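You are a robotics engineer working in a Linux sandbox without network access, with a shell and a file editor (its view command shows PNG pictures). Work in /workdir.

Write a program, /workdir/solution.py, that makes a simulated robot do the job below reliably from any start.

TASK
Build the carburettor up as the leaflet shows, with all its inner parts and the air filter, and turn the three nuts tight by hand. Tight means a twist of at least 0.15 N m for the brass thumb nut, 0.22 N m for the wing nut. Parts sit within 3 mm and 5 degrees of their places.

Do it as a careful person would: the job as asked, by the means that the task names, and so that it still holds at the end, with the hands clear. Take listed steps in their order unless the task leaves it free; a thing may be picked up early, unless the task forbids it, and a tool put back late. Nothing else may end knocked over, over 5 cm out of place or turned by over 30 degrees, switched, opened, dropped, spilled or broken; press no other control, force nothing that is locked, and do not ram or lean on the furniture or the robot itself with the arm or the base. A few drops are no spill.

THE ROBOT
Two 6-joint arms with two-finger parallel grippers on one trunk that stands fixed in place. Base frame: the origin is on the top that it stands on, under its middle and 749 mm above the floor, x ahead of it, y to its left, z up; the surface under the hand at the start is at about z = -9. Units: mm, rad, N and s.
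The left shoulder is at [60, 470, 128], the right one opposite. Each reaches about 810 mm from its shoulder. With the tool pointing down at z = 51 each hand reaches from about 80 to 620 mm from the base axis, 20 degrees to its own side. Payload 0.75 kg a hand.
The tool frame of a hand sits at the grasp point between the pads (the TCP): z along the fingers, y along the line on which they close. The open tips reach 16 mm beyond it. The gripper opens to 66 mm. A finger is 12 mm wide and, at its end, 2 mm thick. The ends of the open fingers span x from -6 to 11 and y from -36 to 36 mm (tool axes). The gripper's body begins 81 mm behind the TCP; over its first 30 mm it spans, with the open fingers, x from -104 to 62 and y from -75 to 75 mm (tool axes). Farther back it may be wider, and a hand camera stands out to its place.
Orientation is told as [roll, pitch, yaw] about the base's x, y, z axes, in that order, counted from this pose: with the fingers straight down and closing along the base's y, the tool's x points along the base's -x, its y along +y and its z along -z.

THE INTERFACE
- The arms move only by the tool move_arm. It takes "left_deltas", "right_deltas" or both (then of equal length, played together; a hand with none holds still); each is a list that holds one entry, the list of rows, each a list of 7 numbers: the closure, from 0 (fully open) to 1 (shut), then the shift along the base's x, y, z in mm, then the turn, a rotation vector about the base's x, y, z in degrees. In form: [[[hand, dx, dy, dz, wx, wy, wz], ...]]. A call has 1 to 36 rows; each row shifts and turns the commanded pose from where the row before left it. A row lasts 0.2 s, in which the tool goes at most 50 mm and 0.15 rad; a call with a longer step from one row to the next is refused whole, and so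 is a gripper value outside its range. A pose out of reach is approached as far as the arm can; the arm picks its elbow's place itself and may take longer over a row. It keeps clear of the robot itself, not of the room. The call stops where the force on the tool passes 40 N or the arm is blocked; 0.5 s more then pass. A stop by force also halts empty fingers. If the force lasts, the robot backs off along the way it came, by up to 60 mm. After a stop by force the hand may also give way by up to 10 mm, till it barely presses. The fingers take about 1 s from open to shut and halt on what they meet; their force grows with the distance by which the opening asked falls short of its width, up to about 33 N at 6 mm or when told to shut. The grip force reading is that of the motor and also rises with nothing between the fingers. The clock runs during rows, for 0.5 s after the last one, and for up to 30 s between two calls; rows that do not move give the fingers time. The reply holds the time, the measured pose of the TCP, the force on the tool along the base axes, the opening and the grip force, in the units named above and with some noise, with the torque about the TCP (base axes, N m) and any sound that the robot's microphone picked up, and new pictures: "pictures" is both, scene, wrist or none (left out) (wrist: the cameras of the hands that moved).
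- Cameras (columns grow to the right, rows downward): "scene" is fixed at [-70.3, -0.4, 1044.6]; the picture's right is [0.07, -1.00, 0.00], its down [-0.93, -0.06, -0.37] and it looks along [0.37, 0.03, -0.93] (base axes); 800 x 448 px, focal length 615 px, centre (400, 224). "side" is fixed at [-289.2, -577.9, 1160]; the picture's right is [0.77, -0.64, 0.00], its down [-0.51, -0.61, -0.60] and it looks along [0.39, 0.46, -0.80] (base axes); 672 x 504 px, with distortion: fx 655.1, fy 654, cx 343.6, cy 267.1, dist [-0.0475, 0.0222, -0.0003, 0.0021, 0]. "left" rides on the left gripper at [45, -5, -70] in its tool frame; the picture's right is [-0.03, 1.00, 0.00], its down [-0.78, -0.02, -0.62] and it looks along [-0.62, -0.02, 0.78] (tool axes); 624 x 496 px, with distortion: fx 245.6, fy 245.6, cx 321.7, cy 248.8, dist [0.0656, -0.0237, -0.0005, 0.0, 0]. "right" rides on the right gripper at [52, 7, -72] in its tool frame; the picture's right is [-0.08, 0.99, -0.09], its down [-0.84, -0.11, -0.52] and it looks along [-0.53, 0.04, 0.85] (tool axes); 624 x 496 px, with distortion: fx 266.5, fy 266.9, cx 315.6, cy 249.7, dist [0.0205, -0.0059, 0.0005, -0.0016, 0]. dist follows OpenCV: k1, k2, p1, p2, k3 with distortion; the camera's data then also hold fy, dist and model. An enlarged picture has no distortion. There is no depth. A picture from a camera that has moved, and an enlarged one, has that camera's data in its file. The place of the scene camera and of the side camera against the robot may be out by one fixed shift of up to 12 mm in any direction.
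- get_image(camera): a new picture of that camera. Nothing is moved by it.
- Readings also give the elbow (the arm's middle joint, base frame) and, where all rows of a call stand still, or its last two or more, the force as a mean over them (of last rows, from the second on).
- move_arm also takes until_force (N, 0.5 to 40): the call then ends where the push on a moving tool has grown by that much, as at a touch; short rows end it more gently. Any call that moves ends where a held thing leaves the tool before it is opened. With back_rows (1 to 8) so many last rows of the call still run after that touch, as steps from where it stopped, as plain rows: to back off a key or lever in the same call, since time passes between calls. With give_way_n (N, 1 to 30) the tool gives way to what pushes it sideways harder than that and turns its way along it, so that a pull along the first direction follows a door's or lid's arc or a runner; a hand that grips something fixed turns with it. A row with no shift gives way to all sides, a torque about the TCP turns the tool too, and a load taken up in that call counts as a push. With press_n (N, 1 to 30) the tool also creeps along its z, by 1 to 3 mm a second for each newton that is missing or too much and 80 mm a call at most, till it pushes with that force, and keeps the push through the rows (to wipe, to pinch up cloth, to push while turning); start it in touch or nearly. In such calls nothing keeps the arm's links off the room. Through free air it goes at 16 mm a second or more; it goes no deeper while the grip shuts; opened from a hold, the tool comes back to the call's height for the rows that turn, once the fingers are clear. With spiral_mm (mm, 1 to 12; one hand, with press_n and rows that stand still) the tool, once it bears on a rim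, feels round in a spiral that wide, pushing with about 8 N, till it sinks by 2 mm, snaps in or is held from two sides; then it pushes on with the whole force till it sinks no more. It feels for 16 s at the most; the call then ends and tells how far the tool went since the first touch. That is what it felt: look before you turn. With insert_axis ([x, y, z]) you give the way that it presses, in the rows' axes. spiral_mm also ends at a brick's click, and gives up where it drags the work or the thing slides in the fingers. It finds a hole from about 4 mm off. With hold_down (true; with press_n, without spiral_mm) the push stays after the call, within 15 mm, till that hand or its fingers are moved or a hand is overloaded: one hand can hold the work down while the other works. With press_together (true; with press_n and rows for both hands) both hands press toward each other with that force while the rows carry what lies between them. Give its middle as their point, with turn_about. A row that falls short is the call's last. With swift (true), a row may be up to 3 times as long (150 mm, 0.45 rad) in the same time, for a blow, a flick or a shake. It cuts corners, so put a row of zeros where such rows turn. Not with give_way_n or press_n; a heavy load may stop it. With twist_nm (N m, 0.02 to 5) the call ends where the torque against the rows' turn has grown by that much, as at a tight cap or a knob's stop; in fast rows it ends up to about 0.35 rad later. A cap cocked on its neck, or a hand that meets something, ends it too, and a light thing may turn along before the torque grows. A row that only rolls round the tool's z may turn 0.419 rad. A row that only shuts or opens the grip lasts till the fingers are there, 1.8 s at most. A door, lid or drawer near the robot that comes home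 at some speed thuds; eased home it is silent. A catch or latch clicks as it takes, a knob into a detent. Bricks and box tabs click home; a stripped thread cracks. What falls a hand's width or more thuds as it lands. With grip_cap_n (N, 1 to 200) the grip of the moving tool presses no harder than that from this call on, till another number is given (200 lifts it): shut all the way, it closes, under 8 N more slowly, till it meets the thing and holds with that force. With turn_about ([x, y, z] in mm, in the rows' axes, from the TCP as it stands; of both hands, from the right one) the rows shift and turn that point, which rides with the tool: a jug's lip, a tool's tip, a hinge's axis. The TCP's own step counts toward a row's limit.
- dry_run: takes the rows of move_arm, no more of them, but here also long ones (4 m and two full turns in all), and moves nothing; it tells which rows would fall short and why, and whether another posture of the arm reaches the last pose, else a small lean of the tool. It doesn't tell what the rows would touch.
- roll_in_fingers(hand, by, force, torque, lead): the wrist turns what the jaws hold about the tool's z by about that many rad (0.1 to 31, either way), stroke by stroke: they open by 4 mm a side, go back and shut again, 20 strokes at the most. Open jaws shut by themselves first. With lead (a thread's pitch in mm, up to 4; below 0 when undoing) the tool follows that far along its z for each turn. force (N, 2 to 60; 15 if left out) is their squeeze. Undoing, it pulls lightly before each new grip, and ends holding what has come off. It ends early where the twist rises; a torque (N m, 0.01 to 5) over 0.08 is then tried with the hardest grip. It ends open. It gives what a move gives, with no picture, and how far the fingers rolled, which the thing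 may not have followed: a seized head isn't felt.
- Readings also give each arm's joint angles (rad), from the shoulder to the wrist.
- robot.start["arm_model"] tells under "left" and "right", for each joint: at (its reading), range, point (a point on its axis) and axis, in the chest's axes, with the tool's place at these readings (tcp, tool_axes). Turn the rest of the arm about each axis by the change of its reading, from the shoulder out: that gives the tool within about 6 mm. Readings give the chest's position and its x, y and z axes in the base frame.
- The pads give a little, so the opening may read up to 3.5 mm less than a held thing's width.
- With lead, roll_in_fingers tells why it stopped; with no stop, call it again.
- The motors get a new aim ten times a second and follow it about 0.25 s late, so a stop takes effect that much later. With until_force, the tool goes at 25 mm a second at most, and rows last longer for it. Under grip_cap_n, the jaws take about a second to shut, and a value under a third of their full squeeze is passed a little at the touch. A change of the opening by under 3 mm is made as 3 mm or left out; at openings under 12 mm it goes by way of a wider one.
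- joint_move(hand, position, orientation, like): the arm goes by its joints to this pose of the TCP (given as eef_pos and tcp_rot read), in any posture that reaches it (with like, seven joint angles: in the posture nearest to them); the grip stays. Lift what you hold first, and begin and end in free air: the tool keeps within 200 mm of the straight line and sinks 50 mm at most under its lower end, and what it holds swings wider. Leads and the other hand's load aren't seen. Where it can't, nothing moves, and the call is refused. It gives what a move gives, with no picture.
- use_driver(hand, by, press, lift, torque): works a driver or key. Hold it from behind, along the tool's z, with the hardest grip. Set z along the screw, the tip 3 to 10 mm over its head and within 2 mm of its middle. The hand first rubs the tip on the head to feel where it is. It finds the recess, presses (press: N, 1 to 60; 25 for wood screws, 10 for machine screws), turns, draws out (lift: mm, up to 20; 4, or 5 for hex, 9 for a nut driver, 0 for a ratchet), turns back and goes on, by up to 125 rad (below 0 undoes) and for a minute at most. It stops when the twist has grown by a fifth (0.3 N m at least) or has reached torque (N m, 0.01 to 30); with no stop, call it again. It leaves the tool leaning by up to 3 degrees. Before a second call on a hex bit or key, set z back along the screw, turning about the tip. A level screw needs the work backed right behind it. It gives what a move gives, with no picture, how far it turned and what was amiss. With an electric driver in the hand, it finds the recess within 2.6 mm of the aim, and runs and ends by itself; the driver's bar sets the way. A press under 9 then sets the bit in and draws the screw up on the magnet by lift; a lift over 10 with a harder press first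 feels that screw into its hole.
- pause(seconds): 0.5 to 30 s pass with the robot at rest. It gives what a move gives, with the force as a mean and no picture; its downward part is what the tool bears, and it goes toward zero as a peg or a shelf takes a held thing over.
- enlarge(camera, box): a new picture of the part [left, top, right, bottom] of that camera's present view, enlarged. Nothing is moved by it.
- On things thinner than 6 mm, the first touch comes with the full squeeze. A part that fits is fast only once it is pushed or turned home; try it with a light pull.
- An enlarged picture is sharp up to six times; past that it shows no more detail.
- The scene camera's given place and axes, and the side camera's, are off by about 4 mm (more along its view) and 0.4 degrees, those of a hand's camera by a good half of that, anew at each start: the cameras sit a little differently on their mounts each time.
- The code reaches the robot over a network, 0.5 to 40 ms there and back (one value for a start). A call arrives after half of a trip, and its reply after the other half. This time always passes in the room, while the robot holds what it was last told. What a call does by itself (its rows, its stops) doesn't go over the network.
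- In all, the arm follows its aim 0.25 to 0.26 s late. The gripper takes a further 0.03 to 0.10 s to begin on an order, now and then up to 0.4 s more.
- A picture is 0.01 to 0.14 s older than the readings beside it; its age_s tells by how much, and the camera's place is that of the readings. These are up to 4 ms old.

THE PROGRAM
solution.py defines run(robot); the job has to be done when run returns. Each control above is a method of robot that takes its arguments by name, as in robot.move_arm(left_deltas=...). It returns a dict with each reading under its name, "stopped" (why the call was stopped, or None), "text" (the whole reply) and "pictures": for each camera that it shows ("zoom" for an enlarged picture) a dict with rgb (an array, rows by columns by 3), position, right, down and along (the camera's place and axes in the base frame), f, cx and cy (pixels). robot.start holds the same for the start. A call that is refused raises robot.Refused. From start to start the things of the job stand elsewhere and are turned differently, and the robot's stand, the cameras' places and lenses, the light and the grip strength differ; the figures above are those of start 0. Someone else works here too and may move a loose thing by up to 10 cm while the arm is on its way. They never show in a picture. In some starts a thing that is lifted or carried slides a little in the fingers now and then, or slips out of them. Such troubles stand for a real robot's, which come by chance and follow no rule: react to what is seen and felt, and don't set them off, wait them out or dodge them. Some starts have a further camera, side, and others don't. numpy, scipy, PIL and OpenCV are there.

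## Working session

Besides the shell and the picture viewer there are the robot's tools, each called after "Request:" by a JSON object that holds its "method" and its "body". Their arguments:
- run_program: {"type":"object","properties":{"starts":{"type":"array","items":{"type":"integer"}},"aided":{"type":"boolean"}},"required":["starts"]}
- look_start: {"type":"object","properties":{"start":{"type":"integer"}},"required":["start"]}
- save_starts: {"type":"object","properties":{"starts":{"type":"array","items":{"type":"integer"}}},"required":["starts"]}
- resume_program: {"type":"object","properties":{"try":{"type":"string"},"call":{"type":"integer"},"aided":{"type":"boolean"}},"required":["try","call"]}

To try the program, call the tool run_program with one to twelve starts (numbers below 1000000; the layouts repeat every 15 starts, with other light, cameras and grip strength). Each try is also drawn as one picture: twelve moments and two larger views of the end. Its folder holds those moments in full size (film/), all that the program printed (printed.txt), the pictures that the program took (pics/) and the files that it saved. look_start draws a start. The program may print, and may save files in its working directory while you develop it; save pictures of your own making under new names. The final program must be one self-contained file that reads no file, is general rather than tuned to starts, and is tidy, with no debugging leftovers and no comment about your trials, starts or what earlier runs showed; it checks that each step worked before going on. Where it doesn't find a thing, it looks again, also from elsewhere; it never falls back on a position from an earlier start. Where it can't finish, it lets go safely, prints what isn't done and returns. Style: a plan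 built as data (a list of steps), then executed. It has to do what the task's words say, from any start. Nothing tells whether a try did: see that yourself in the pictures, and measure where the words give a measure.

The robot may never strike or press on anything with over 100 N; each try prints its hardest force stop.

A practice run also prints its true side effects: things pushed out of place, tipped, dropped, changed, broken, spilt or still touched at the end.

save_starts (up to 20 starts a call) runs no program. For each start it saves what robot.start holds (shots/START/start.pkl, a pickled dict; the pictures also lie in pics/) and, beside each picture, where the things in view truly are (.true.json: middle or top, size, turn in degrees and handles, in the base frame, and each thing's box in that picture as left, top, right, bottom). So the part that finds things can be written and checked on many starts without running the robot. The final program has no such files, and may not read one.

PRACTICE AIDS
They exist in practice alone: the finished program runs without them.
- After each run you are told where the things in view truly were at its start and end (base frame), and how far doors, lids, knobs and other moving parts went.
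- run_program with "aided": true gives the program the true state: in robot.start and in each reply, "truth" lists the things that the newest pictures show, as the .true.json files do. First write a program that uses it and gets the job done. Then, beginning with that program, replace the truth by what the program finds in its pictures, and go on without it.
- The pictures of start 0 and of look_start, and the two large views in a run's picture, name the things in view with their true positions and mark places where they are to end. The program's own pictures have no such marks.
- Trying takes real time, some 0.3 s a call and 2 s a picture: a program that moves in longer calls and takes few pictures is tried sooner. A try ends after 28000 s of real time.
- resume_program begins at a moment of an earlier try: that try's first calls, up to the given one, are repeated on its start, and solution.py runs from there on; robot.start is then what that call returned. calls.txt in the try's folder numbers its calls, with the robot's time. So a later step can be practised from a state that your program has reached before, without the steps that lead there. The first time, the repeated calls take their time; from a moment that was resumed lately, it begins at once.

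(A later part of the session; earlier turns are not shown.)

```bash
cd /workdir && cat src/50_arm.py src/60_bench.py
```

```text
# ---------------------------------------------------------------------------------------------
# One arm. Its joints sag, and friction holds each of them until the command leads it by some
# slack. So moves are planned for the joints, and each command is given the lead that it needs.
# ---------------------------------------------------------------------------------------------

WIDE_OPEN = 66.0
FAST, SLOW, CREEP = 34.0, 8.0, 3.0
DOWN = [0, 0, -1]
STIFFNESS = 1.3
FINGERTIP = np.array([3.4, 0, 16])

# What makes up the lead: usual values and their deviations, in thousandths.
LEAD_TERMS = {
    "aim": ([0] * 6, [3000, 3000, 7000, 12, 12, 8]),
    "rest": ([0, 4, 11.4, 0, 0, 0], [1, 3, 3, 1, 1, 1]),
    "slack": ([2, 14, 7, 2.3, 3.5, 2], [1, 4, 2, 1, 1.2, 1]),
    "sag": ([0, -58, -59, -60, -60, 0], [0, 12, 5, 20, 20, 0]),
    "load": ([0, -40, -60, -150, -150, 0], [0, 30, 40, 100, 100, 0]),
}


class Mishap(Exception):
    """Something did not go as it should; the step may be tried again."""


class Lead:
    """How far each joint's command has to lead it: a linear model under a Kalman filter."""

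    def __init__(self, side):
        usual, deviations = np.array(list(LEAD_TERMS.values())).transpose(1, 0, 2).reshape(2, -1) / 1000
        self.side, self.state, self.spread = side, usual, np.diag(deviations ** 2)

    def forget_aim(self, doubt):
        """The aim that the robot holds is now known only this well, from 0 (exactly) to 1."""
        self.state[:6] = self.spread[:6] = self.spread[:, :6] = 0
        self.spread[:6, :6] = np.diag(doubt * np.array(LEAD_TERMS["aim"][1]) / 1000) ** 2

    def terms(self, joints, way, weight):
        at_tips, levers = jacobian(self.side, joints), -jacobian(self.side, joints, (0, 0, -100))[2] / 1000
        friction = np.array([1, 0.2 + 2 * abs(levers[1]), 1, 1, 1, 1])
        return np.hstack([np.linalg.pinv(at_tips), np.eye(6), np.diag(way * friction), np.diag(levers),
                          np.diag(-weight * at_tips[2] / 1000)])

    def learn(self, terms, leads, noise, travelled):
        self.spread[6:12, 6:12] += np.eye(6) * 1e-6 * min(0.1 + 3 * travelled, 2)
        expected = terms @ self.spread @ terms.T + np.eye(len(leads)) * noise ** 2
        gain = self.spread @ terms.T @ np.linalg.inv(expected)
        self.state = self.state + gain @ (leads - terms @ self.state)
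        self.spread = self.spread - gain @ terms @ self.spread


class Arm:
    def __init__(self, robot, side, calibration):
        self.robot, self.side, self.calibration = robot, side, calibration
        self.read(robot.start)
        self.aim, self.lead, self.way = read_pose(robot.start, side), Lead(side), np.zeros(6)
        self.closure = float(np.clip(1 - self.gap / WIDE_OPEN, 0, 1))
        self.moment, self.halt, self.load = 0, None, None

    def read(self, reply):
        self.joints = joints_for(self.side, read_pose(reply, self.side))
        self.gap, self.touches = reply[self.side + "_finger_gap"], reply[self.side + "_force"][2] > 16

    def offsets(self, joints):
        return self.calibration.offsets(self.side, joints, self.moment)

    @property
    def tool(self):
        """Where the tool truly is."""
        return tool_at(self.side, self.joints + self.offsets(self.joints))

    def joints_at(self, tool):
        """What the joints read when the tool truly has this pose."""
        joints = joints_for(self.side, tool)
        return joints - self.offsets(joints - self.offsets(joints))

    def after(self, reply, pressed=False):
        """Takes in the reply to a move. After a stop or a press the robot has an aim of its own."""
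        self.read(reply)
        self.moment += 1
        dbg_reply(self, reply)  #D
        self.halt = reply["stopped"] or ("out of reach" if "out of reach" in reply["text"] else None)
        if pressed or self.halt:
            self.lead.forget_aim(1.0)
            self.aim = read_pose(reply, self.side) if pressed else self.easy_aim(self.joints)
            self.way = np.zeros(6)

    def easy_aim(self, joints):
        """The aim under which the arm rests in this posture and pushes on nothing."""
        return tool_at(self.side, joints + self.lead.terms(joints, np.zeros(6), 0) @ self.lead.state)

    def fix_aim(self):
        """Rows only shift the aim; a move by the joints sets it, so that it is known exactly."""
        angles = Rotation.from_matrix((self.aim @ FINGERS_DOWN)[:3, :3]).as_euler("xyz")
        with suppress(self.robot.Refused):
            reply = self.robot.joint_move(hand=self.side, position=self.aim[:3, 3].tolist(),
                                          orientation=angles.tolist())
            self.lead.forget_aim(0.02)
            self.after(reply)

    def send(self, aims, **options):
        """Commands the aims one after the other, in rows that are short enough."""
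        rows, starts = [], []
        for aim in aims:
            change = difference(aim, self.aim)
            rolls = norm(change[:3]) < 0.04 and norm(np.cross(change[3:], aim[:3, 2])) < 0.001
            for left in range(int(max(norm(change[:3]) / 48, norm(change[3:]) / (0.4 if rolls else 0.145))) + 1, 0, -1):
                shift, turn = (difference(aim, self.aim) / left).reshape(2, 3)
                shift, turn = shift.round(1), turn.round(4)
                rows.append([self.closure, *shift.tolist(), *(turn / DEG).tolist()])
                starts.append(self.aim)
                self.aim = nudged(self.aim, np.r_[shift, turn])
        for first in range(0, len(rows), 36):
            try:
                reply = self.robot.move_arm(**{self.side + "_deltas": [rows[first:first + 36]]}, **options)
            except self.robot.Refused as refusal:
                self.aim = starts[first]
                raise Mishap(f"a move of the {self.side} arm was refused ({refusal})") from refusal
            self.after(reply, "press_n" in options)
            if self.halt:
                break
        return reply

    def follow(self, path, careful=True, free=True):
        """Takes the joints along the path, a row for each entry. A free move touches nothing."""
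        command, start, joints, aims = joints_for(self.side, self.aim), self.joints, self.joints, []
        weight, run = self.load.kind.weight if self.load else 0.0, np.zeros(6)
        for target in path:
            moving = np.abs(target - joints) > 4e-4
            turning = moving & (np.sign(target - joints) != self.way)
            self.way = np.where(moving, np.sign(target - joints), self.way)
            terms = self.lead.terms(target, self.way, weight)
            lead, run = terms @ self.lead.state, run * ~turning + moving * np.abs(target - joints)
            if careful and turning.any():
                aims.append(tool_at(self.side, np.where(moving, joints + lead, command)))
            command, joints = np.where(moving, target + lead, command), np.where(moving, target, joints)
            aims.append(tool_at(self.side, command))
        self.send(aims + aims[-1:])
        if self.halt:
            raise Mishap(f"the {self.side} arm did not get there ({self.halt})")
        dbg("   follow", self.side[0], len(aims), "miss", difference(tool_at(self.side, self.joints), tool_at(self.side, joints))[:3], "q", 1e3 * (joints - self.joints), "way", self.way * (run > 0), "aim", self.lead.state[:6] * [1, 1, 1, 1e3, 1e3, 1e3], level=2)  #D
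        dbg_data("follow", self.side, command, self.joints, self.way, run, weight, careful, free, self.lead.state.copy())  #D
        if free and not self.touches and np.abs(joints - self.joints).max() < 0.08:
            self.lead.learn(terms[run > 0.003], (command - self.joints)[run > 0.003],
                            0.002 if careful else 0.003, norm(joints - start))

    def slide(self, goal, step=SLOW, free=True):
        """Moves the tool in a straight line, by so many mm a row. Returns what is left to go."""
        start = self.tool
        change, offsets = difference(goal, start), self.offsets(self.joints)
        count = int(max(norm(change[:3]), 150 * norm(change[3:])) / step) + 1
        self.follow([joints_for(self.side, nudged(start, change * (k + 1) / count)) - offsets
                     for k in range(count)], free=free)
        return difference(goal, tool_at(self.side, self.joints + offsets))

    def rise(self, height, step=SLOW, free=True):
        return self.slide(raised(self.tool, height), step, free)

    def run_up(self, goal):
        """A change of posture that lifts the tool off the goal and in which every joint takes part."""
        joints = joints_for(self.side, goal)

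        def enough(change):
            return np.sign(change + 0.001) * np.maximum(np.abs(change), 0.007)

        change = enough(joints_for(self.side, raised(goal, 7)) - joints)
        slopes = jacobian(self.side, joints, (0, 0, 25))[:2]
        change[3:5] -= np.linalg.solve(slopes[:, 3:5], slopes @ change)
        return enough(change)

    def settle(self, goal, within):
        """Brings the tool to the goal. Short steps stick, so each try starts afresh from above."""
        target, back = self.joints_at(goal), self.run_up(goal)
        if norm(difference(goal, self.tool)[:3]) > 15:
            self.slide(raised(goal, 7), 1.5 * SLOW)
        for attempt in range(5):
            self.follow([target + share * back for share in (1, 1, 0.66, 0.33, 0)])
            left = difference(tool_at(self.side, target), tool_at(self.side, self.joints))
            if left[2] < -5.5 and self.touches:
                self.rise(25, free=False)
                raise Mishap(f"something is in the way of the {self.side} hand")
            if max(norm(left[:2]), abs(left[2]) / 3) < within * (1 + attempt / 4) or self.touches:
                break
        dbg("  settled", attempt + 1, left[:3], level=2)  #D

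    def leeway(self, tools):
        """By how much the robot would let the tool go on towards the arm's foot after these poses."""
        inward = unit((SHOULDERS[self.side] - tools[-1][:3, 3]) * (1, 1, 0))
        path = [self.joints_at(tool) for tool in tools + [pose(inward * 2 * k) @ tools[-1] for k in range(1, 9)]]
        path = list(np.linspace(self.joints, path[0], 5)[1:-1]) + path
        aims = [self.aim] + [self.easy_aim(joints) for joints in path]
        rows = [[self.closure, *(difference(b, a) / np.repeat([1, DEG], 3)).tolist()] for a, b in zip(aims, aims[1:])]
        try:
            text = self.robot.dry_run(**{self.side + "_deltas": [rows]})["text"]
        except self.robot.Refused:
            return 0
        listed = text.partition("fall short:")[2].partition("(")[0] if "robot's body" in text else ""
        short = map(int, re.findall(r"\d+", listed))
        return 2 * (min((row for row in short if row > 3), default=len(rows) + 1) - len(tools) - 4)

    def feel_for_hole(self):
        """Presses down in a small spiral, and eases off again."""
        self.send([self.aim] * 12, press_n=8, insert_axis=DOWN, spiral_mm=2)
        dbg("  pressed", self.tool[:3, 3])  #D
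        self.send([self.aim] * 8, press_n=1, insert_axis=DOWN)

    def push(self, goal, force):
        """Pushes down to the goal with about this force, and counters the drift of the soft joints."""
        depth = self.tool[2, 3] - goal[2, 3] + force / STIFFNESS
        for down in [2] * int(depth / 2) + [0]:
            drift = difference(goal, self.tool) * (1, 1, 0, 1, 1, 0)
            self.send([nudged(raised(self.aim, -down), drift)])
            dbg("    push", difference(self.tool, goal) * [1, 1, 1, 57, 57, 57], level=2)  #D
            if self.halt:
                break
        self.relax()

    def relax(self):
        self.way = np.zeros(6)
        self.send([self.easy_aim(self.joints)])

    def roll(self, angle, step=0.39, **options):
        """Turns the tool about its own axis. Returns the torque that opposes a clockwise turn."""
        turns = np.linspace(0, angle, int(abs(angle) / step) + 2)[1:]
        reply = self.send([self.aim @ upright(yaw=turn) for turn in turns], **options)
        self.way[5] = 0
        return -self.tool[:3, 2] @ reply[self.side + "_ft_torque"]

    def holds(self, width):
        return width - 4.5 < self.gap < width + 2.5

    def open_to(self, gap):
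        self.closure = float(np.clip(1 - gap / WIDE_OPEN, 0, 1))
        self.send([self.aim])

    def shut(self, squeeze):
        self.closure = 1.0
        self.send([self.aim] * 3, grip_cap_n=squeeze)


# ---------------------------------------------------------------------------------------------
# The bench: what stands where, and the looks that tell it
# ---------------------------------------------------------------------------------------------

POSSIBLE, SURE, IN_USE = 0.25, 0.55, 2.0
STOCK = {FILTER: 1, LID: 1, GASKET: 1, COVER: 1, RACK: 1, BOOSTER: 2, CHOKE: 2, STRAINER: 1,
         THUMB_NUT: 2, FLOAT: 1, WING_NUT: 1}
POLE = Solid([tube(-20, 60, 52), tube(0, 105, 33), tube(0, 500, 26, frame=pose((0, 0, 95), (0, -0.33, 0)))])
ARM_BASE = Solid([Prism(-20, 12, Outline(150, 102, x=-48)), tube(0, 85, 72), tube(0, 170, 50)])
BULK = Solid([Prism(-200, -81, Outline(83, 75, x=-21)), Prism(-100, -56, Outline(24, 34, x=60)),
              Prism(-81, 16, Outline(22, 50, x=4))])


@dataclass(eq=False)
class Thing:
    """A loose part; the frame of one that is held is given in the tool's frame."""
    kind: Kind
    frame: np.ndarray
    likeness: float = 1.0
    grip: Grip = None


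class Bench:
    def __init__(self, robot):
        self.robot = robot
        self.lenses = robot.start["pictures"]
        self.fixed = [name for name in ("scene", "side") if name in self.lenses]
        self.calibration = Calibration(robot.start)
        self.arms = {side: Arm(robot, side, self.calibration) for side in SHOULDERS}
        self.loose, self.seated = [], [(BODY, pose())]
        self.leaflet, self.bare_spots, self.failed_grasps, self.solids = [], [], [], {}
        self.fixtures = [(POLE, pose())] + [(ARM_BASE, upright(*place[:2])) for place in SHOULDERS.values()]

    @property
    def body(self):
        return self.calibration.body

    @property
    def scale(self):
        return round(self.calibration.scale, 3)

    @property
    def level(self):
        return self.body[2, 3] - BODY.levels[0] * self.scale

    def solid(self, kind):
        if (kind, self.scale) not in self.solids:
            self.solids[kind, self.scale] = Solid(kind.prisms, self.scale)
        return self.solids[kind, self.scale]

    @property
    def assembly(self):
        """The body with the parts that are seated, and its pose."""
        stage = len(self.seated), self.scale
        if stage not in self.solids:
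            prisms = [prism for kind, frame in self.seated for prism in moved(kind.prisms, frame)]
            self.solids[stage] = Solid(prisms, self.scale)
        return self.solids[stage], self.body

    def seat(self, step):
        return self.body @ scaled(dict(self.seated)[step.on] @ step.seat, self.scale)

    def middle(self, thing):
        return apply(thing.frame, self.solid(thing.kind).middle)

    def other(self, arm):
        return next(one for one in self.arms.values() if one is not arm)

    def things(self, but=None):
        """The solid and the pose of all that is known to stand on the bench."""
        loose = [(self.solid(one.kind), one.frame) for one in self.loose if one is not but]
        return loose + self.fixtures + self.leaflet + [self.assembly]

    def obstacles(self, arm):
        return self.things() + [(BULK, self.other(arm).tool)]

    def room(self, points):
        """How far each point is from the things that stand on the bench."""
        return np.min([solid.distance(frame, points) for solid, frame in self.things()], axis=0)

    # Pictures

    def camera_frame(self, camera):
        mount = self.calibration.mount(camera)
        return self.arms[camera].tool @ mount if camera in self.arms else mount

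    def enlarged(self, camera, corner, size):
        box = np.rint(np.r_[corner, corner + size]).astype(int).tolist()
        return self.robot.enlarge(camera=camera, box=box)["pictures"]["zoom"]

    def picture(self, camera, corner, size, pieces):
        """This part of a camera's view with the fingers masked, taken in so many pieces a side."""
        data = self.enlarged(camera, corner, size)
        if pieces > 1:
            piece = size / (pieces - 0.2)
            data = stitched(data, [self.enlarged(camera, corner + (size - piece) * k / (pieces - 1), piece)
                                   for k in np.ndindex(pieces, pieces)])
        picture = Picture(data, self.camera_frame(camera))
        for arm in self.arms.values():
            for finger in apply(arm.tool, Hand(arm.gap).fingers):
                for section in range(3):
                    picture.mask(finger[section:section + 2].reshape(-1, 3))
        return picture

    def look(self, camera, point, radius, pieces=1):
        """An enlarged picture of what lies within the radius of the point."""
        whole = Picture(self.lenses[camera], self.camera_frame(camera))
        size = whole.size * np.clip(2 * radius * whole.pixels_per_mm(point) / whole.size[1], 1 / 6, 1)
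        corner = np.clip(whole.project(point) - size / 2, 0, whole.size - size)
        return self.picture(camera, corner, size, pieces)

    def overview(self, camera):
        """All that the camera sees, in one sharp picture."""
        return self.picture(camera, np.zeros(2), np.array(self.lenses[camera]["rgb"].shape[1::-1]), 3)

    def body_in(self, picture, doubt, others):
        solid, body = self.assembly
        doubts = [doubt] * 3 + [doubt / 200] * 3
        frames = [body @ upright(yaw=yaw) for yaw, in lattice((doubt / 140, 0.04))]
        found = locate(solid, frames, [picture], 2 * doubt, doubts, others, step=max(1.0, doubt / 6))
        for reach in (8, 5, 3) if doubt > 3 else ():
            again = fit(solid, found.frame, [picture], doubts, reach, others)
            found = again if again.support > found.support - 0.02 else found
        return found

    def look_at_body(self, camera, point, radius, doubt=1.5, others=(), pieces=1):
        """A look in which the body is measured, for the calibration and for the camera's pose."""
        picture = self.look(camera, point, radius, pieces)
        found = self.body_in(picture, doubt, others)
        if found.support < 0.55:
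            found = max(found, self.body_in(picture, doubt + 5, others), key=attrgetter("support"))
        solid, body = self.assembly  #D
        dbg_pic(picture, [(solid, found.frame)], f"{camera} body {found.support:.2f} {difference(found.frame, body) * [1, 1, 1, 57, 57, 57]}", level=2)  #D
        if found.support < 0.35:
            return picture
        arm = self.arms.get(camera)
        if found.support > 0.6:
            self.calibration.add(camera, picture, found, *((arm.joints, arm.moment) if arm else ()))
            if self.calibration.surprise > 25: dbg("  surprise", camera, self.calibration.surprise)  #D
        picture.from_body = inverse(found.frame) @ picture.frame
        return picture

    def looks_at_body(self, cameras, point, radius, others, pieces=1):
        """Looks that are placed by the body in them; if none shows it, they keep their own poses."""
        pictures = [self.look_at_body(camera, point, radius, others=others, pieces=pieces) for camera in cameras]
        placed = [picture for picture in pictures if picture.from_body is not None]
        for picture in placed:
            picture.frame = self.body @ picture.from_body
        return placed or pictures

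    def look_at_fingers(self, arm):
        """Ties a hand's camera to its fingers."""
        picture = self.look(arm.side, apply(arm.tool, (3, 0, 4)), 40)
        picture.masked[:] = 0
        found = locate(Hand(arm.gap), [arm.tool], [picture], 5, [3] * 3 + [0.004] * 3, rise=6)
        dbg_pic(picture, [(Hand(arm.gap), found.frame)], f"fingers {found.support:.2f} {apply(inverse(arm.tool), found.frame[:3, 3])}")  #D
        return found.support > 0.45 and self.calibration.add(arm.side, picture, found, fingers=True)

    # Finding things

    def find_body(self, pictures):
        area = at_height(lattice((300, 2.5), (400, 2.5)) + (250, 0), -5)
        found = [one for picture in pictures for one in candidates(picture, BODY, USUAL_SCALE, area, 12)]
        score, frame = max(found, key=itemgetter(0), default=(0, None))
        dbg("body", score, frame[:3, 3], yaw_of(frame) / DEG)  #D
        if score > 0.35:
            self.calibration.begin(upright(*frame[:3, 3], yaw_of(frame)))
        return score > 0.35

    def find_leaflet(self, pictures):
        """The leaflet stands behind the body and leans back; its foot is where the paper begins."""
        xs, ys, feet = np.arange(-400, 400, 5.0), np.arange(140, 400, 5.0), []
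        ground = raised(self.body, self.level - self.body[2, 3])
        grid = apply(ground, np.stack(np.meshgrid(xs, ys, [0]), -1))
        for picture in pictures:
            paper = np.uint8(picture.share(grid, "paper") > 0.5)
            paper = cv2.morphologyEx(paper, cv2.MORPH_OPEN, np.ones((1, 41)), borderValue=0)
            rows = np.flatnonzero(paper.any(1))
            if len(rows) and rows[0] > 4:
                feet.append((ys[rows[0]] - 5, *xs[paper[rows[0]:rows[0] + 4].any(0)][[0, -1]]))
        if feet:
            foot, left, right = max(feet, key=lambda one: min(one[2] - one[1], 380) - one[0])
            board = Prism(0, 300, Outline((right - left) / 2 + 10, 60, y=60))
            self.leaflet = [(Solid([board]), ground @ pose(((left + right) / 2, foot, 0), (-20 * DEG, 0, 0)))]
        dbg("leaflet", feet)  #D

    def free_area(self, picture):
        """Points on the bench within reach that the picture shows."""
        area = at_height(lattice((400, 2.5), (640, 2.5)) + (200, 0), self.level)
        area = area[np.min([norm(area - place, axis=1) for place in SHOULDERS.values()], axis=0) < 640]
        area = area[picture.cells(picture.project(area))[2] & (norm(area[:, :2], axis=1) > 55)]
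        for solid, frame in [(Solid([Prism(-60, 25, DECK)], self.scale), self.body)] + self.leaflet:
            area = area[~solid.hides(frame, picture, area + (0, 0, 20))]
        return area

    def survey(self, pictures, kind, areas):
        """Where the pictures may show parts of this kind that aren't known yet, likeliest first."""
        found = []
        for picture, area in zip(pictures, areas):
            for thing in self.loose:
                if thing.likeness > SURE:
                    corner = self.solid(thing.kind).skin.max(0) - self.solid(thing.kind).middle
                    local = apply(inverse(thing.frame), area) - self.solid(thing.kind).middle
                    area = area[Outline(*corner[:2], corner[:2].min()).distance(local) > 2]
            found += [Thing(kind, frame, score) for score, frame in candidates(picture, kind, self.scale, area)]
        places = np.array([self.middle(thing) for thing in found])
        best = peaks([thing.likeness - POSSIBLE for thing in found], places, 6, self.solid(kind).radius)
        return [found[k] for k in best]

    def blots(self, picture, area, kind):
        """Points where the bench shows something unknown that has this kind's colour and size."""
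        solid, patches = self.solid(kind), area[:, None] + at_height(lattice((3, 3), (3, 3)), 0)
        shares = picture.share(patches, kind.colours) - picture.share(patches, "green")
        area, shares = area[shares > 0.35], shares[shares > 0.35]
        for other, frame in self.things():
            shares[other.hides(frame, picture, area, 6)] = 0
        return area[peaks(shares * on_bench(picture, area, solid.radius + 12) - 0.3, area, 3, 60)]

    def fallen(self, kind, frame, pictures, seat):
        """The likeliest pose in the pictures of a part that has fallen from the frame."""
        solid = self.solid(kind)
        middle, step, reach = apply(frame, solid.middle), 2.4 + solid.radius / 50, 110 - solid.radius
        half = max(middle[2] - self.level, 0) / 2 + 10
        places = lattice((reach, step), (reach, step), (half, step)) + (*middle[:2], self.level + half)
        room = np.minimum(self.room(places), places[:, 2] - self.level)
        places = places[(room > -4) & (room < solid.radius + 3)]
        around = places[:, None] + 0.5 * solid.radius * lattice((1, 1), (1, 1), (1, 1))
        places = places[np.mean([picture.share(around, kind.colours) > 0 for picture in pictures], axis=0) > 0.5]
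        twins = [one.frame for one in self.loose if one.kind is kind]
        twins += [self.body @ scaled(place, self.scale) for one, place in self.seated if one is kind]
        others = [(other, place) for other, place in self.things() if other.distance(place, [middle])[0] < 120]

        def odds(place):
            """How well this pose goes with the part's colour and with the things that are known."""
            core = apply(place, solid.core)
            if any(norm(apply(twin - place, solid.middle)) < 8 for twin in twins):
                return 0.0
            overlap = np.maximum(np.maximum(-self.room(core), self.level - core[:, 2]), 0).mean()
            share = np.mean([picture.share(core, kind.colours) for picture in pictures])
            return min(1.0, 0.5 + share) / (1 + overlap ** 2)

        scores, frames = zip(*tumbled_poses(kind, solid, pictures, np.r_[places, [middle]], yaw_of(frame), step), (0, seat))
        marks = np.array([np.r_[apply(place, solid.middle), place[:3, 2] * solid.radius] for place in frames])
        starts = [frames[k] for k in peaks(np.multiply(scores, list(map(odds, frames))), marks, 16, 8)]
        found = []
        for start in starts + [seat]:
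            turns = ways_round(kind, 0.25) if kind.turns > 1 else [pose()]
            place = locate(solid, [start @ turn for turn in turns], pictures, 2, [4] * 3 + [0.2] * 3, others, 3, 2).frame
            place = fit(solid, place, pictures, [4] * 3 + [0.2] * 3, 2, others).frame
            supports = [fit(solid, place, [picture], [1] * 3 + [0.03] * 3, 1, others).support for picture in pictures]
            found.append(Thing(kind, place, np.mean(supports) * odds(place)))
        dbg("  fallen", kind.name, len(places), np.array([t.likeness for t in found]))  #D
        return max(found, key=attrgetter("likeness"))

    def free_spots(self, radius):
        """Bare points of the bench with nothing within the radius."""
        return self.bare_spots[self.room(self.bare_spots) > radius]

    def take_stock(self, pictures):
        areas = [self.free_area(picture) for picture in pictures]
        for kind, count in STOCK.items():
            found = self.survey(pictures, kind, areas)
            dbg(kind.name, [(round(t.likeness, 2), self.middle(t).round()) for t in found[:count + 1]])  #D
            self.loose += found[:count]
            if kind is RACK and found:
                self.loose += [Thing(part, found[0].frame @ scaled(slot, self.scale)) for part, slot in RACK_SLOTS]
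        spots = at_height(lattice((180, 15), (300, 15)) + (280, 0), self.level)
        discs = spots[:, None] + at_height(lattice((25, 5), (25, 5)), 0)
        self.bare_spots = spots[np.any([picture.share(discs, "green") > 0.95 for picture in pictures], axis=0)]
        self.bare_spots = self.free_spots(25)
        dbg("bare", len(self.bare_spots))  #D
        for picture in pictures: dbg_pic(picture, [(self.solid(t.kind), t.frame) for t in self.loose] + self.fixtures + self.leaflet, "stock")  #D
```

```bash
cd /workdir && cat src/70_planning.py src/75_scout.py
```

```text
# ---------------------------------------------------------------------------------------------
# Planning: how to hold a part, where to look from and which way to go
# ---------------------------------------------------------------------------------------------

NEVER = np.inf
RELEASE = 8.0
TILTS = np.r_[0, np.outer([10, *range(20, 150, 8)], (-1, 1)).ravel()] * DEG


def crowding(distance, enough):
    return NEVER if distance < 0 else 3 * max(0, 1 - distance / enough) ** 2


def strain(side, tool):
    """The cost of a posture: it grows towards the arm's foot and the ends of its joints and reach."""
    joints = joints_for(side, tool)
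    margin = np.minimum(joints - JOINT_RANGE[0], JOINT_RANGE[1] - joints).min()
    wrist, *knuckles = apply(tool, [(0, 0, -199.8), (0, 34, -46), (0, -34, -46)]) - SHOULDERS[side]
    if margin < 0.06 or norm(wrist) > 596:
        return NEVER
    return (crowding(norm(np.add(knuckles, (0, 0, 88)), axis=1).min() - 150, 30) + max(0, 0.25 - margin) * 12
            + max(0, norm(wrist) - 555) / 15 + 0.05 * joints[5] ** 2 + 0.3 * joints[3] ** 2)


def clearances(bench, obstacles, tools, gap, load=None):
    """For each of these poses, the distance of the hand and its load from obstacles and bench."""
    points = Hand(gap).skin
    margins = np.clip(-0.12 * points[:, 2], 0, 8)
    if load:
        skin = apply(load.frame, bench.solid(load.kind).skin)
        points, margins = np.r_[points, skin], np.r_[margins, np.zeros(len(skin))]
    points, margins = np.concatenate([apply(tool, points) for tool in tools]), np.tile(margins, len(tools))
    least = 3 * (points[:, 2] - margins - bench.level + 3)
    apart = cdist([apply(frame, solid.middle) for solid, frame in obstacles], points)
    for (solid, frame), distances in zip(obstacles, apart) if least.min() > -20 else ():
        distances -= solid.radius
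        near = distances < NEAR
        if near.any():
            distances[near] = solid.distance(frame, points[near])
        least = np.minimum(least, distances - margins)
    return least.reshape(len(tools), -1).min(1)


def clearance(*scene):
    return clearances(*scene).min()


def cheapest(options, further_cost):
    """The best of the (cost, option) pairs, once the costly further cost is added."""
    best = (NEVER, None)
    for cost, option in sorted(options, key=itemgetter(0)):
        if cost >= best[0]:
            break
        best = min(best, (cost + further_cost(option), option), key=itemgetter(0))
    return best


def holds(kind, scale):
    """The ways to hold a part: cost, grip and the tool's pose in the part's frame."""
    for grip in kind.grips:
        centred = grip.x == grip.y == 0 and kind.turns % 2 == 0
        pinch = scaled(upright(grip.x, grip.y, grip.z, grip.yaw), scale) @ pose(turn=(grip.roll, 0, 0))
        for way in all_ways(pinch, 1 if centred else 2):
            for tilt in TILTS[np.abs(TILTS) < (0.4 if grip.roll else kind.sway + 0.3)]:
                slant = abs(np.sin(tilt))
                past = pose((-0.22 * grip.width * slant ** 2 * np.sin(tilt), 0, 5 * slant), (0, tilt, 0))
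                tip = pose((-3.4 * (slant if kind.twist else 1), 0, -16))
                yield grip.cost + 2 * abs(tilt), grip, way @ past @ FINGERS_DOWN @ tip


def all_ways(frame, turns):
    return [frame @ upright(yaw=2 * np.pi * k / turns) for k in range(turns)]


def hover_height(bench, thing, tool):
    """How far above this pose the open hand is clear of the thing."""
    return apply(thing.frame, bench.solid(thing.kind).skin)[:, 2].max() - apply(tool, FINGERTIP)[2] + 22


def above(arm, tool, height):
    """The pose so far above this one; close to the arm's foot it lies a little farther out."""
    outward = (apply(tool, FINGERTIP) - SHOULDERS[arm.side]) * (1, 1, 0)
    return pose(unit(outward) * np.clip(140 - norm(outward), 0, height / 2)) @ raised(tool, height)


def opening(bench, thing, grip, tools):
    """The clearance and the gap with which the fingers get past the things around this one."""
    gaps = grip.width * bench.scale + np.array([2 * grip.room, 7, 4])
    for gap in gaps:
        distance = clearance(bench, bench.things(but=thing), [raised(tool, 2) for tool in tools], gap)
        if not -8 < distance < 1:
            break
    return distance if gap == gaps[0] else min(distance, 1), gap


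def plan_pick(bench, thing, arm, grip, hold):
    """Cost and pose of the tool for taking the thing with this hold, from above and with level jaws."""
    tools = [frame @ hold for frame in all_ways(thing.frame, thing.kind.turns)]
    ways = [[above(arm, tool, share * hover_height(bench, thing, tool)) for share in (0, 0.4, 1)]
            for tool in tools if tool[2, 2] < -0.55 and abs(tool[2, 1]) < 0.5 + 0.3 * abs(np.sin(2 * grip.roll))]
    close_to_robot = norm((thing.frame[:3, 3] - SHOULDERS[arm.side])[:2]) < 200 or norm(thing.frame[:2, 3]) < 140

    def further_cost(way):
        unlike = [norm(difference(way[0], tool) / (30, 30, 30, 0.3, 0.3, 0.6)) for tool in bench.failed_grasps]
        cost = crowding(opening(bench, thing, grip, way)[0], 14) + 8 * abs(way[0][2, 1])
        if cost < NEVER and thing in bench.loose and close_to_robot:
            cost += 2 * crowding(arm.leeway(way[::-1]), 14)
        return cost + 7 * np.exp(-np.square(unlike)).sum()

    cost, way = cheapest([(max(strain(arm.side, way[0]), strain(arm.side, raised(way[-1], 30))), way)
                          for way in ways], further_cost)
    return cost, way and way[0]


def release_height(bench, obstacles, tool, gap):
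    """How far above this pose the fingers have to let go, and their clearance there."""
    for heights in np.split(np.arange(0, 23, 1.5), [1, 6]):
        distances = clearances(bench, obstacles, [raised(tool, height) for height in heights], gap)
        for height, distance in zip(heights, distances):
            if distance > 0.8:
                return height, distance
    return height, distance


def plan_place(bench, step, arm, grip, hold):
    """Cost and pose of the part, among those that look the same, for seating it with this hold."""
    gap, hover = grip.width * bench.scale + RELEASE, step.depth * bench.scale + 30
    kind, obstacles = step.kind, bench.things()
    steepest = (8 if kind.twist else 40 if kind.push else 64) * DEG
    if lean_of(hold @ FINGERS_DOWN) > steepest or kind.twist and grip != kind.grips[0]:
        return NEVER, None

    def further_cost(frame):
        height, distance = release_height(bench, obstacles, frame @ hold, gap)
        return height / 2 + crowding(distance, 6) if height < step.depth - 2.5 else NEVER

    return cheapest([(max(strain(arm.side, frame @ hold), strain(arm.side, raised(frame @ hold, hover))), frame)
                     for frame in all_ways(bench.seat(step), kind.turns)], further_cost)


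def plan_grasp(bench, thing, onward):
    """Cost and the best arm, grip and pose of the tool; onward(arm, grip, hold) plans what follows."""
    best = (NEVER, None)
    for cost, grip, hold in sorted(holds(thing.kind, bench.scale), key=itemgetter(0)):
        for arm in bench.arms.values():
            picking, tool = plan_pick(bench, thing, arm, grip, hold) if cost < best[0] else (NEVER, None)
            if cost + picking < best[0]:
                best = min(best, (cost + picking + onward(arm, grip, hold)[0], (arm, grip, tool)), key=itemgetter(0))
    if thing in bench.loose: dbg("  plan", thing.kind.name, best[0], *((best[1][0].side, joints_for(best[1][0].side, best[1][2]), "tilt", lean_of(best[1][2] @ FINGERS_DOWN) / DEG) if best[1] else ()))  #D
    return best


def leaning(solid, frame, angle, signs=(1,)):
    """Poses in which the solid, set down at the frame, leans by this angle to one side or another."""
    turns = [way @ pose(turn=(angle * sign, 0, 0)) for way in all_ways(pose(), 8) for sign in signs]
    return [raised(frame @ turn, -apply(turn, solid.skin)[:, 2].min()) for turn in turns]


def stopovers(bench, step, toppled):
    """Where and how to set a part down for a better grip, each with the cost of going on from there.

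    Let go with a small lean, a part falls upright. A toppled one that can't be turned that far
    in one go is laid on its side, so that it can be taken at a slant from its top.
    """
    kind, solid = step.kind, bench.solid(step.kind)

    def feasible(frames, onward, most):
        places = ((plan_grasp(bench, Thing(kind, frame), onward)[0], frame) for frame in frames)
        return list(islice((place for place in places if place[0] < NEVER), most))

    spots = bench.free_spots(solid.radius + 18)
    nearness = 1 / np.max([norm(spots - place, axis=1) for place in SHOULDERS.values()], axis=0)
    frames = [pose(spots[k], bench.body[:3, :3]) for k in peaks(nearness, spots, 40, 45)]
    places = feasible((frame @ way for frame in frames for way in ways_round(kind, np.pi / 2)),
                      partial(plan_place, bench, step), 10)
    if toppled and kind.sway > 1.5:
        foot = solid.skin[solid.skin[:, 2] < 1, 0].max()
        safe = min(0.65 * np.arctan2(foot, solid.middle[2]), 0.35)
        signs = (1, -1) if kind.turns == 1 else (1,)
        places += [(cost + 6, way) for cost, frame in places[::2] for way in leaning(solid, frame, safe, signs)]
        places += feasible((way for frame in frames[:5] for way in leaning(solid, frame, 1.68)),
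                           lambda arm, grip, hold: (20 if hold[2, 2] < -0.45 else NEVER, None), 16)
    return [(cost, Thing(kind, frame)) for cost, frame in places]


def plan_stopover(bench, places, arm, grip, hold):
    """Cost and pose of the tool for setting a part down at the best of these places."""
    cost, thing = cheapest(places, lambda one: plan_pick(bench, one, arm, grip, hold)[0])
    return cost, thing and plan_pick(bench, thing, arm, grip, hold)[1]


def viewpoint(point, heading, back, up, tilt):
    """The tool's pose with its camera so far behind and above the point, facing along heading."""
    return upright(*point, heading) @ pose((-back, 0, up), (0, -tilt, 0)) @ FINGERS_DOWN @ pose((-50, 0, 70))


def heading_to(side, point):
    return np.arctan2(*(point - SHOULDERS[side])[1::-1])


def joint_path(side, corners):
    """Rows of joint angles along the straight pieces between these postures."""
    path = []
    for first, last in zip(corners, corners[1:]):
        tools = [tool_at(side, joints) for joints in np.linspace(first, last, 5)]
        changes = np.array([difference(b, a) for a, b in zip(tools, tools[1:])])
        rows = max(norm(changes[:, :3], axis=1).sum() / FAST, norm(changes[:, 3:], axis=1).sum() / 0.13)
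        path += list(np.linspace(first, last, int(rows) + 2)[1:])
    return path


def lifted(side, joints, height, inward):
    """The posture with the tool at least so high and drawn towards the shoulder, or None."""
    tool = tool_at(side, np.clip(joints, JOINT_RANGE[0] + 0.07, JOINT_RANGE[1] - 0.07))
    outward = unit((tool[:3, 3] - SHOULDERS[side]) * (1, 1, 0))
    for shift in np.r_[0, 20, -20, 40, -40, 70, -70, 100, -100] + inward:
        moved_tool = pose(-shift * outward) @ raised(tool, max(0.0, height - tool[2, 3]))
        if strain(side, moved_tool) < NEVER:
            return joints_for(side, moved_tool)
    return None


def arches(bench, side, first, last):
    """The corners of plain ways between two postures: up, across and down."""
    far = norm((tool_at(side, first) - tool_at(side, last))[:2, 3]) > 40
    for inward in 0, 100, 200, -100:
        for height in (0, 100, 130, 160, 200, 250, 300, 360)[int(far):]:
            up, over = ([lifted(side, one, bench.level + height, shift) for one in (first, last)]
                        for shift in (0, inward))
            if all(one is not None for one in up + over):
                yield np.array([up[0], *over, up[1]] if inward else up)
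    yield np.linspace(first, last, 4)[1:3]


def plan_route(bench, arm, goal):
    """A joint path to the goal, and the clearance that it has to spare: a plain way or one bent at random."""
    side, obstacles = arm.side, bench.obstacles(arm)
    first, last = arm.joints + arm.offsets(arm.joints), joints_for(side, goal)
    at_ends = np.minimum(clearances(bench, obstacles, [arm.tool, goal], arm.gap, arm.load), 12) - 3

    def rate(corners):
        path = joint_path(side, [first, *corners, last])
        frames = np.array([link_frames(side, joints) for joints in path])
        tools, places = frames[:, -1], frames[:, :, :3, 3]
        away = norm((places[:, -1:] - np.array([arm.tool, goal])[:, :3, 3]) * (1, 1, 0.15), axis=2)
        needed = np.minimum((at_ends + 0.35 * away).min(1), 22)
        spare = np.min(clearances(bench, obstacles, tools, arm.gap, arm.load) - needed)
        links = np.linspace(places[:, 1:5], places[:, 2:6], 8).reshape(-1, 3)
        for solid, frame in bench.leaflet:
            spare = min(spare, solid.distance(frame, links).min() - 35)
        return spare, path, corners

    best, chance = (-NEVER, None, None), np.random.default_rng(0)
    for corners in arches(bench, side, first, last):
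        best = max(best, rate(corners), key=itemgetter(0))
        if best[0] >= 0:
            break
    for _ in range(300):
        corners = best[2] + chance.normal(0, chance.choice([0.05, 0.15, 0.4]), best[2].shape) * (1, 1, 1, 1, 1, 3)
        if best[0] < 0 and all(strain(side, tool_at(side, joints)) < NEVER for joints in corners):
            best = max(best, rate(np.clip(corners, *JOINT_RANGE)), key=itemgetter(0))
    return best[:2]


def travel(bench, arm, goal, route=None):
    spare, path = route or plan_route(bench, arm, goal)
    dbg("  travel", arm.side, goal[:3, 3], "spare", spare, "rows", len(path or ()), level=2 if spare >= 0 else 1)  #D
    if spare < -14:
        raise Mishap(f"the {arm.side} arm has no free way")
    offsets = np.linspace(arm.offsets(arm.joints), path[-1] - arm.joints_at(goal), len(path))
    arm.follow(path - offsets, careful=False)


# ---------------------------------------------------------------------------------------------
# Scouting: moving the hands about to find the body and the parts
# ---------------------------------------------------------------------------------------------

PARKED = {"left": upright(300, 660, 290, 0.6) @ FINGERS_DOWN, "right": upright(300, -640, 290, -0.6) @ FINGERS_DOWN}
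TRACED = 0.52
CALIBRATION_VIEWS = [(0, 130, 200, 0.3), (0, 45, 190, 0), (1.3, 45, 180, 0), (-1.3, 45, 180, 0), (0.7, 130, 150, 0.45)]


class Scout:
    def __init__(self, robot):
        self.robot, self.bench = robot, Bench(robot)

    def park(self, arm):
        if norm(difference(PARKED[arm.side], arm.tool)) > 40:
            travel(self.bench, arm, PARKED[arm.side])

    def go(self, arm, goal, *later):
        """Takes an arm to the goal. The other one makes way for that, and for these later poses."""
        bench, other = self.bench, self.bench.other(arm)
        route = plan_route(bench, arm, goal)
        tools = [raised(tool, 30) for tool in (goal, *later)]
        if route[0] < 0 or clearance(bench, [(BULK, other.tool)], tools, WIDE_OPEN, arm.load) < 30:
            self.park(other)
            route = None
        travel(bench, arm, goal, route)

    def get_ready(self):
        bench = self.bench
        for arm in bench.arms.values():
            arm.follow(joint_path(arm.side, [arm.joints, lifted(arm.side, arm.joints, 290, 0),
                                             joints_for(arm.side, PARKED[arm.side])]), careful=False)
            arm.fix_aim()
        pictures = {camera: bench.overview(camera) for camera in bench.fixed}
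        if not bench.find_body(pictures.values()):
            raise Mishap("the carburettor's body is not in sight")
        for camera in bench.fixed:
            bench.look_at_body(camera, bench.body[:3, 3], 100, doubt=12)
        bench.find_leaflet(pictures.values())
        for arm in bench.arms.values():
            self.calibrate(arm)
            self.park(arm)
        dbg("calibrated", bench.body[:3, 3], yaw_of(bench.body) / DEG, "scale", 100 * bench.scale, "level", bench.level, len(bench.calibration.sightings), *[bench.calibration.value(s + " joints") / DEG for s in SHOULDERS])  #D
        for camera, picture in pictures.items():
            picture.frame = bench.camera_frame(camera)
        bench.find_leaflet(pictures.values())
        bench.take_stock(list(pictures.values()))

    def calibrate(self, arm):
        """Looks at the body from several sides, and at the fingers against it."""
        bench, fingers = self.bench, 0
        arm.open_to(WIDE_OPEN)
        for k, (turn, back, up, tilt) in enumerate(CALIBRATION_VIEWS):
            point = bench.body[:3, 3]
            heading = heading_to(arm.side, point)
            tools = [upright(*point, heading) @ pose(turn=(0, -lean, 0)) @ viewpoint((0, 0, 0), turn, back, up, tilt)
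                     for lean in np.arange(0, 0.9, 0.1)]
            tools = [tool for tool in tools if strain(arm.side, tool) < 3
                     and clearance(bench, bench.obstacles(arm), [tool], WIDE_OPEN) > 25]
            with suppress(Mishap):
                for tool in tools[:1]:
                    travel(bench, arm, tool)
                    bench.look_at_body(arm.side, point, 110 if k < 2 else 85, doubt=(18, 12, 8, 5, 5)[k])
                    if fingers < 2:
                        fingers += bench.look_at_fingers(arm)

    def hover(self, point, distance, turn=0.0):
        """Brings a free hand's camera to look down at the point from this far. Returns that arm."""
        bench = self.bench
        options = [(arm, viewpoint(point, heading_to(arm.side, point) + turn + extra,
                                   distance * np.sin(0.38 + tilt), distance * np.cos(0.38 + tilt), tilt),
                    4 * abs(tilt) + abs(extra))
                   for arm in bench.arms.values() if not arm.load
                   for extra in (0, 0.7, -0.7, 1.5, -1.5, 2.4, -2.4) for tilt in (0, 0.25, 0.5, -0.3)]
        cost, best = cheapest(
            [(cost + strain(arm.side, tool), (arm, tool)) for arm, tool, cost in options],
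            lambda one: crowding(clearance(bench, bench.things(), [one[1]], WIDE_OPEN) - 15, 20))
        with suppress(Mishap):
            if cost < NEVER:
                arm, tool = best
                arm.closure = 0.0
                self.go(arm, tool)
                return arm
        return None

    def views(self, near):
        """Pictures to search in: around the point, from the fixed cameras, then all over the bench."""
        bench = self.bench
        first = [] if near is None else [(np.r_[near[:2], bench.level], turn) for turn in (0, 1.2)]
        sweep = sorted(at_height(lattice((150, 150), (450, 150)) + (270, 0), bench.level),
                       key=lambda point: point[1] if near is None else norm(point - near))
        for point, turn in first + [(None, 0)] + [(point, 0) for point in sweep]:
            if point is None:
                for arm in bench.arms.values():
                    self.park(arm)
                yield [bench.overview(camera) for camera in bench.fixed]
            elif arm := self.hover(point, 270, turn):
                yield [bench.look(arm.side, point, 140)]

    def confirm(self, thing):
        """Looks closely at what may be a part, and corrects its pose and likeness."""
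        bench, radius = self.bench, self.bench.solid(thing.kind).radius
        point = bench.middle(thing)
        arm = self.hover(point, 160 + radius) or self.hover(point, 270)
        if not arm:
            return False
        picture = bench.look(arm.side, point, radius + 45)
        area = at_height(lattice((25, 1.5), (25, 1.5)) + point[:2], bench.level)
        thing.likeness, thing.frame = max(candidates(picture, thing.kind, bench.scale, area, 3),
                                          key=itemgetter(0), default=(0, thing.frame))
        dbg_pic(picture, [(bench.solid(thing.kind), thing.frame)], f"confirm {thing.kind.name} {thing.likeness:.2f} {thing.frame[:3, 3]}")  #D
        return thing.likeness > 0.45

    def trace(self, step, frame):
        """Looks from three sides for the step's part, fallen from this pose. Returns the likeliest find."""
        bench, pictures, solid = self.bench, [], self.bench.solid(step.kind)
        point = apply(frame, solid.middle)
        point[2] = (point[2] + bench.level) / 2
        for turn in 1.4, -1.4, 0:
            arm = self.hover(point, 240, turn)
            if arm and norm(point - bench.body[:3, 3]) < 90:
                pictures += bench.looks_at_body([arm.side], point, 125, [(solid, bench.seat(step))], pieces=2)
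            elif arm:
                pictures.append(bench.look(arm.side, point, 125, pieces=2))
        if not pictures:
            return Thing(step.kind, frame, 0.0)
        dbg_trace(self, step, frame, pictures)  #D
        thing = bench.fallen(step.kind, frame, pictures, bench.seat(step))
        for picture in pictures: dbg_pic(picture, [(bench.solid(step.kind), thing.frame)], f"trace {thing.likeness:.2f} {bench.middle(thing)} lean {lean_of(thing.frame) / DEG:.0f}", level=1 + (picture is not pictures[-1]))  #D
        return thing

    def search(self, step, frame, fallen):
        """Looks for the step's part, last seen at this pose if at all. It may stand upright or lie anyhow."""
        bench, kind, points = self.bench, step.kind, []
        finds = [self.trace(step, frame) if fallen else Thing(kind, frame, 0.0)]
        for pictures in self.views(None if frame is None else frame[:3, 3]) if finds[0].likeness < TRACED else ():
            areas = [bench.free_area(picture) for picture in pictures]
            found = bench.survey(pictures, kind, areas)
            for picture in pictures: dbg_pic(picture, [(bench.solid(kind), t.frame) for t in found], f"search {[round(t.likeness, 2) for t in found]} {bench.blots(picture, bench.free_area(picture), kind).round()}")  #D
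            for thing in found[:3]:
                if self.confirm(thing):
                    return thing
            for point in np.concatenate([bench.blots(*view, kind) for view in zip(pictures, areas)]):
                if all(norm(point - one) > 50 for one in points):
                    points.append(point)
                    finds.append(self.trace(step, pose(point)))
                    if finds[-1].likeness >= TRACED:
                        return finds[-1]
        thing = max(finds, key=attrgetter("likeness"))
        if thing.likeness > 0.38:
            return thing
        raise Mishap(f"the {kind.name} is nowhere to be seen")
```

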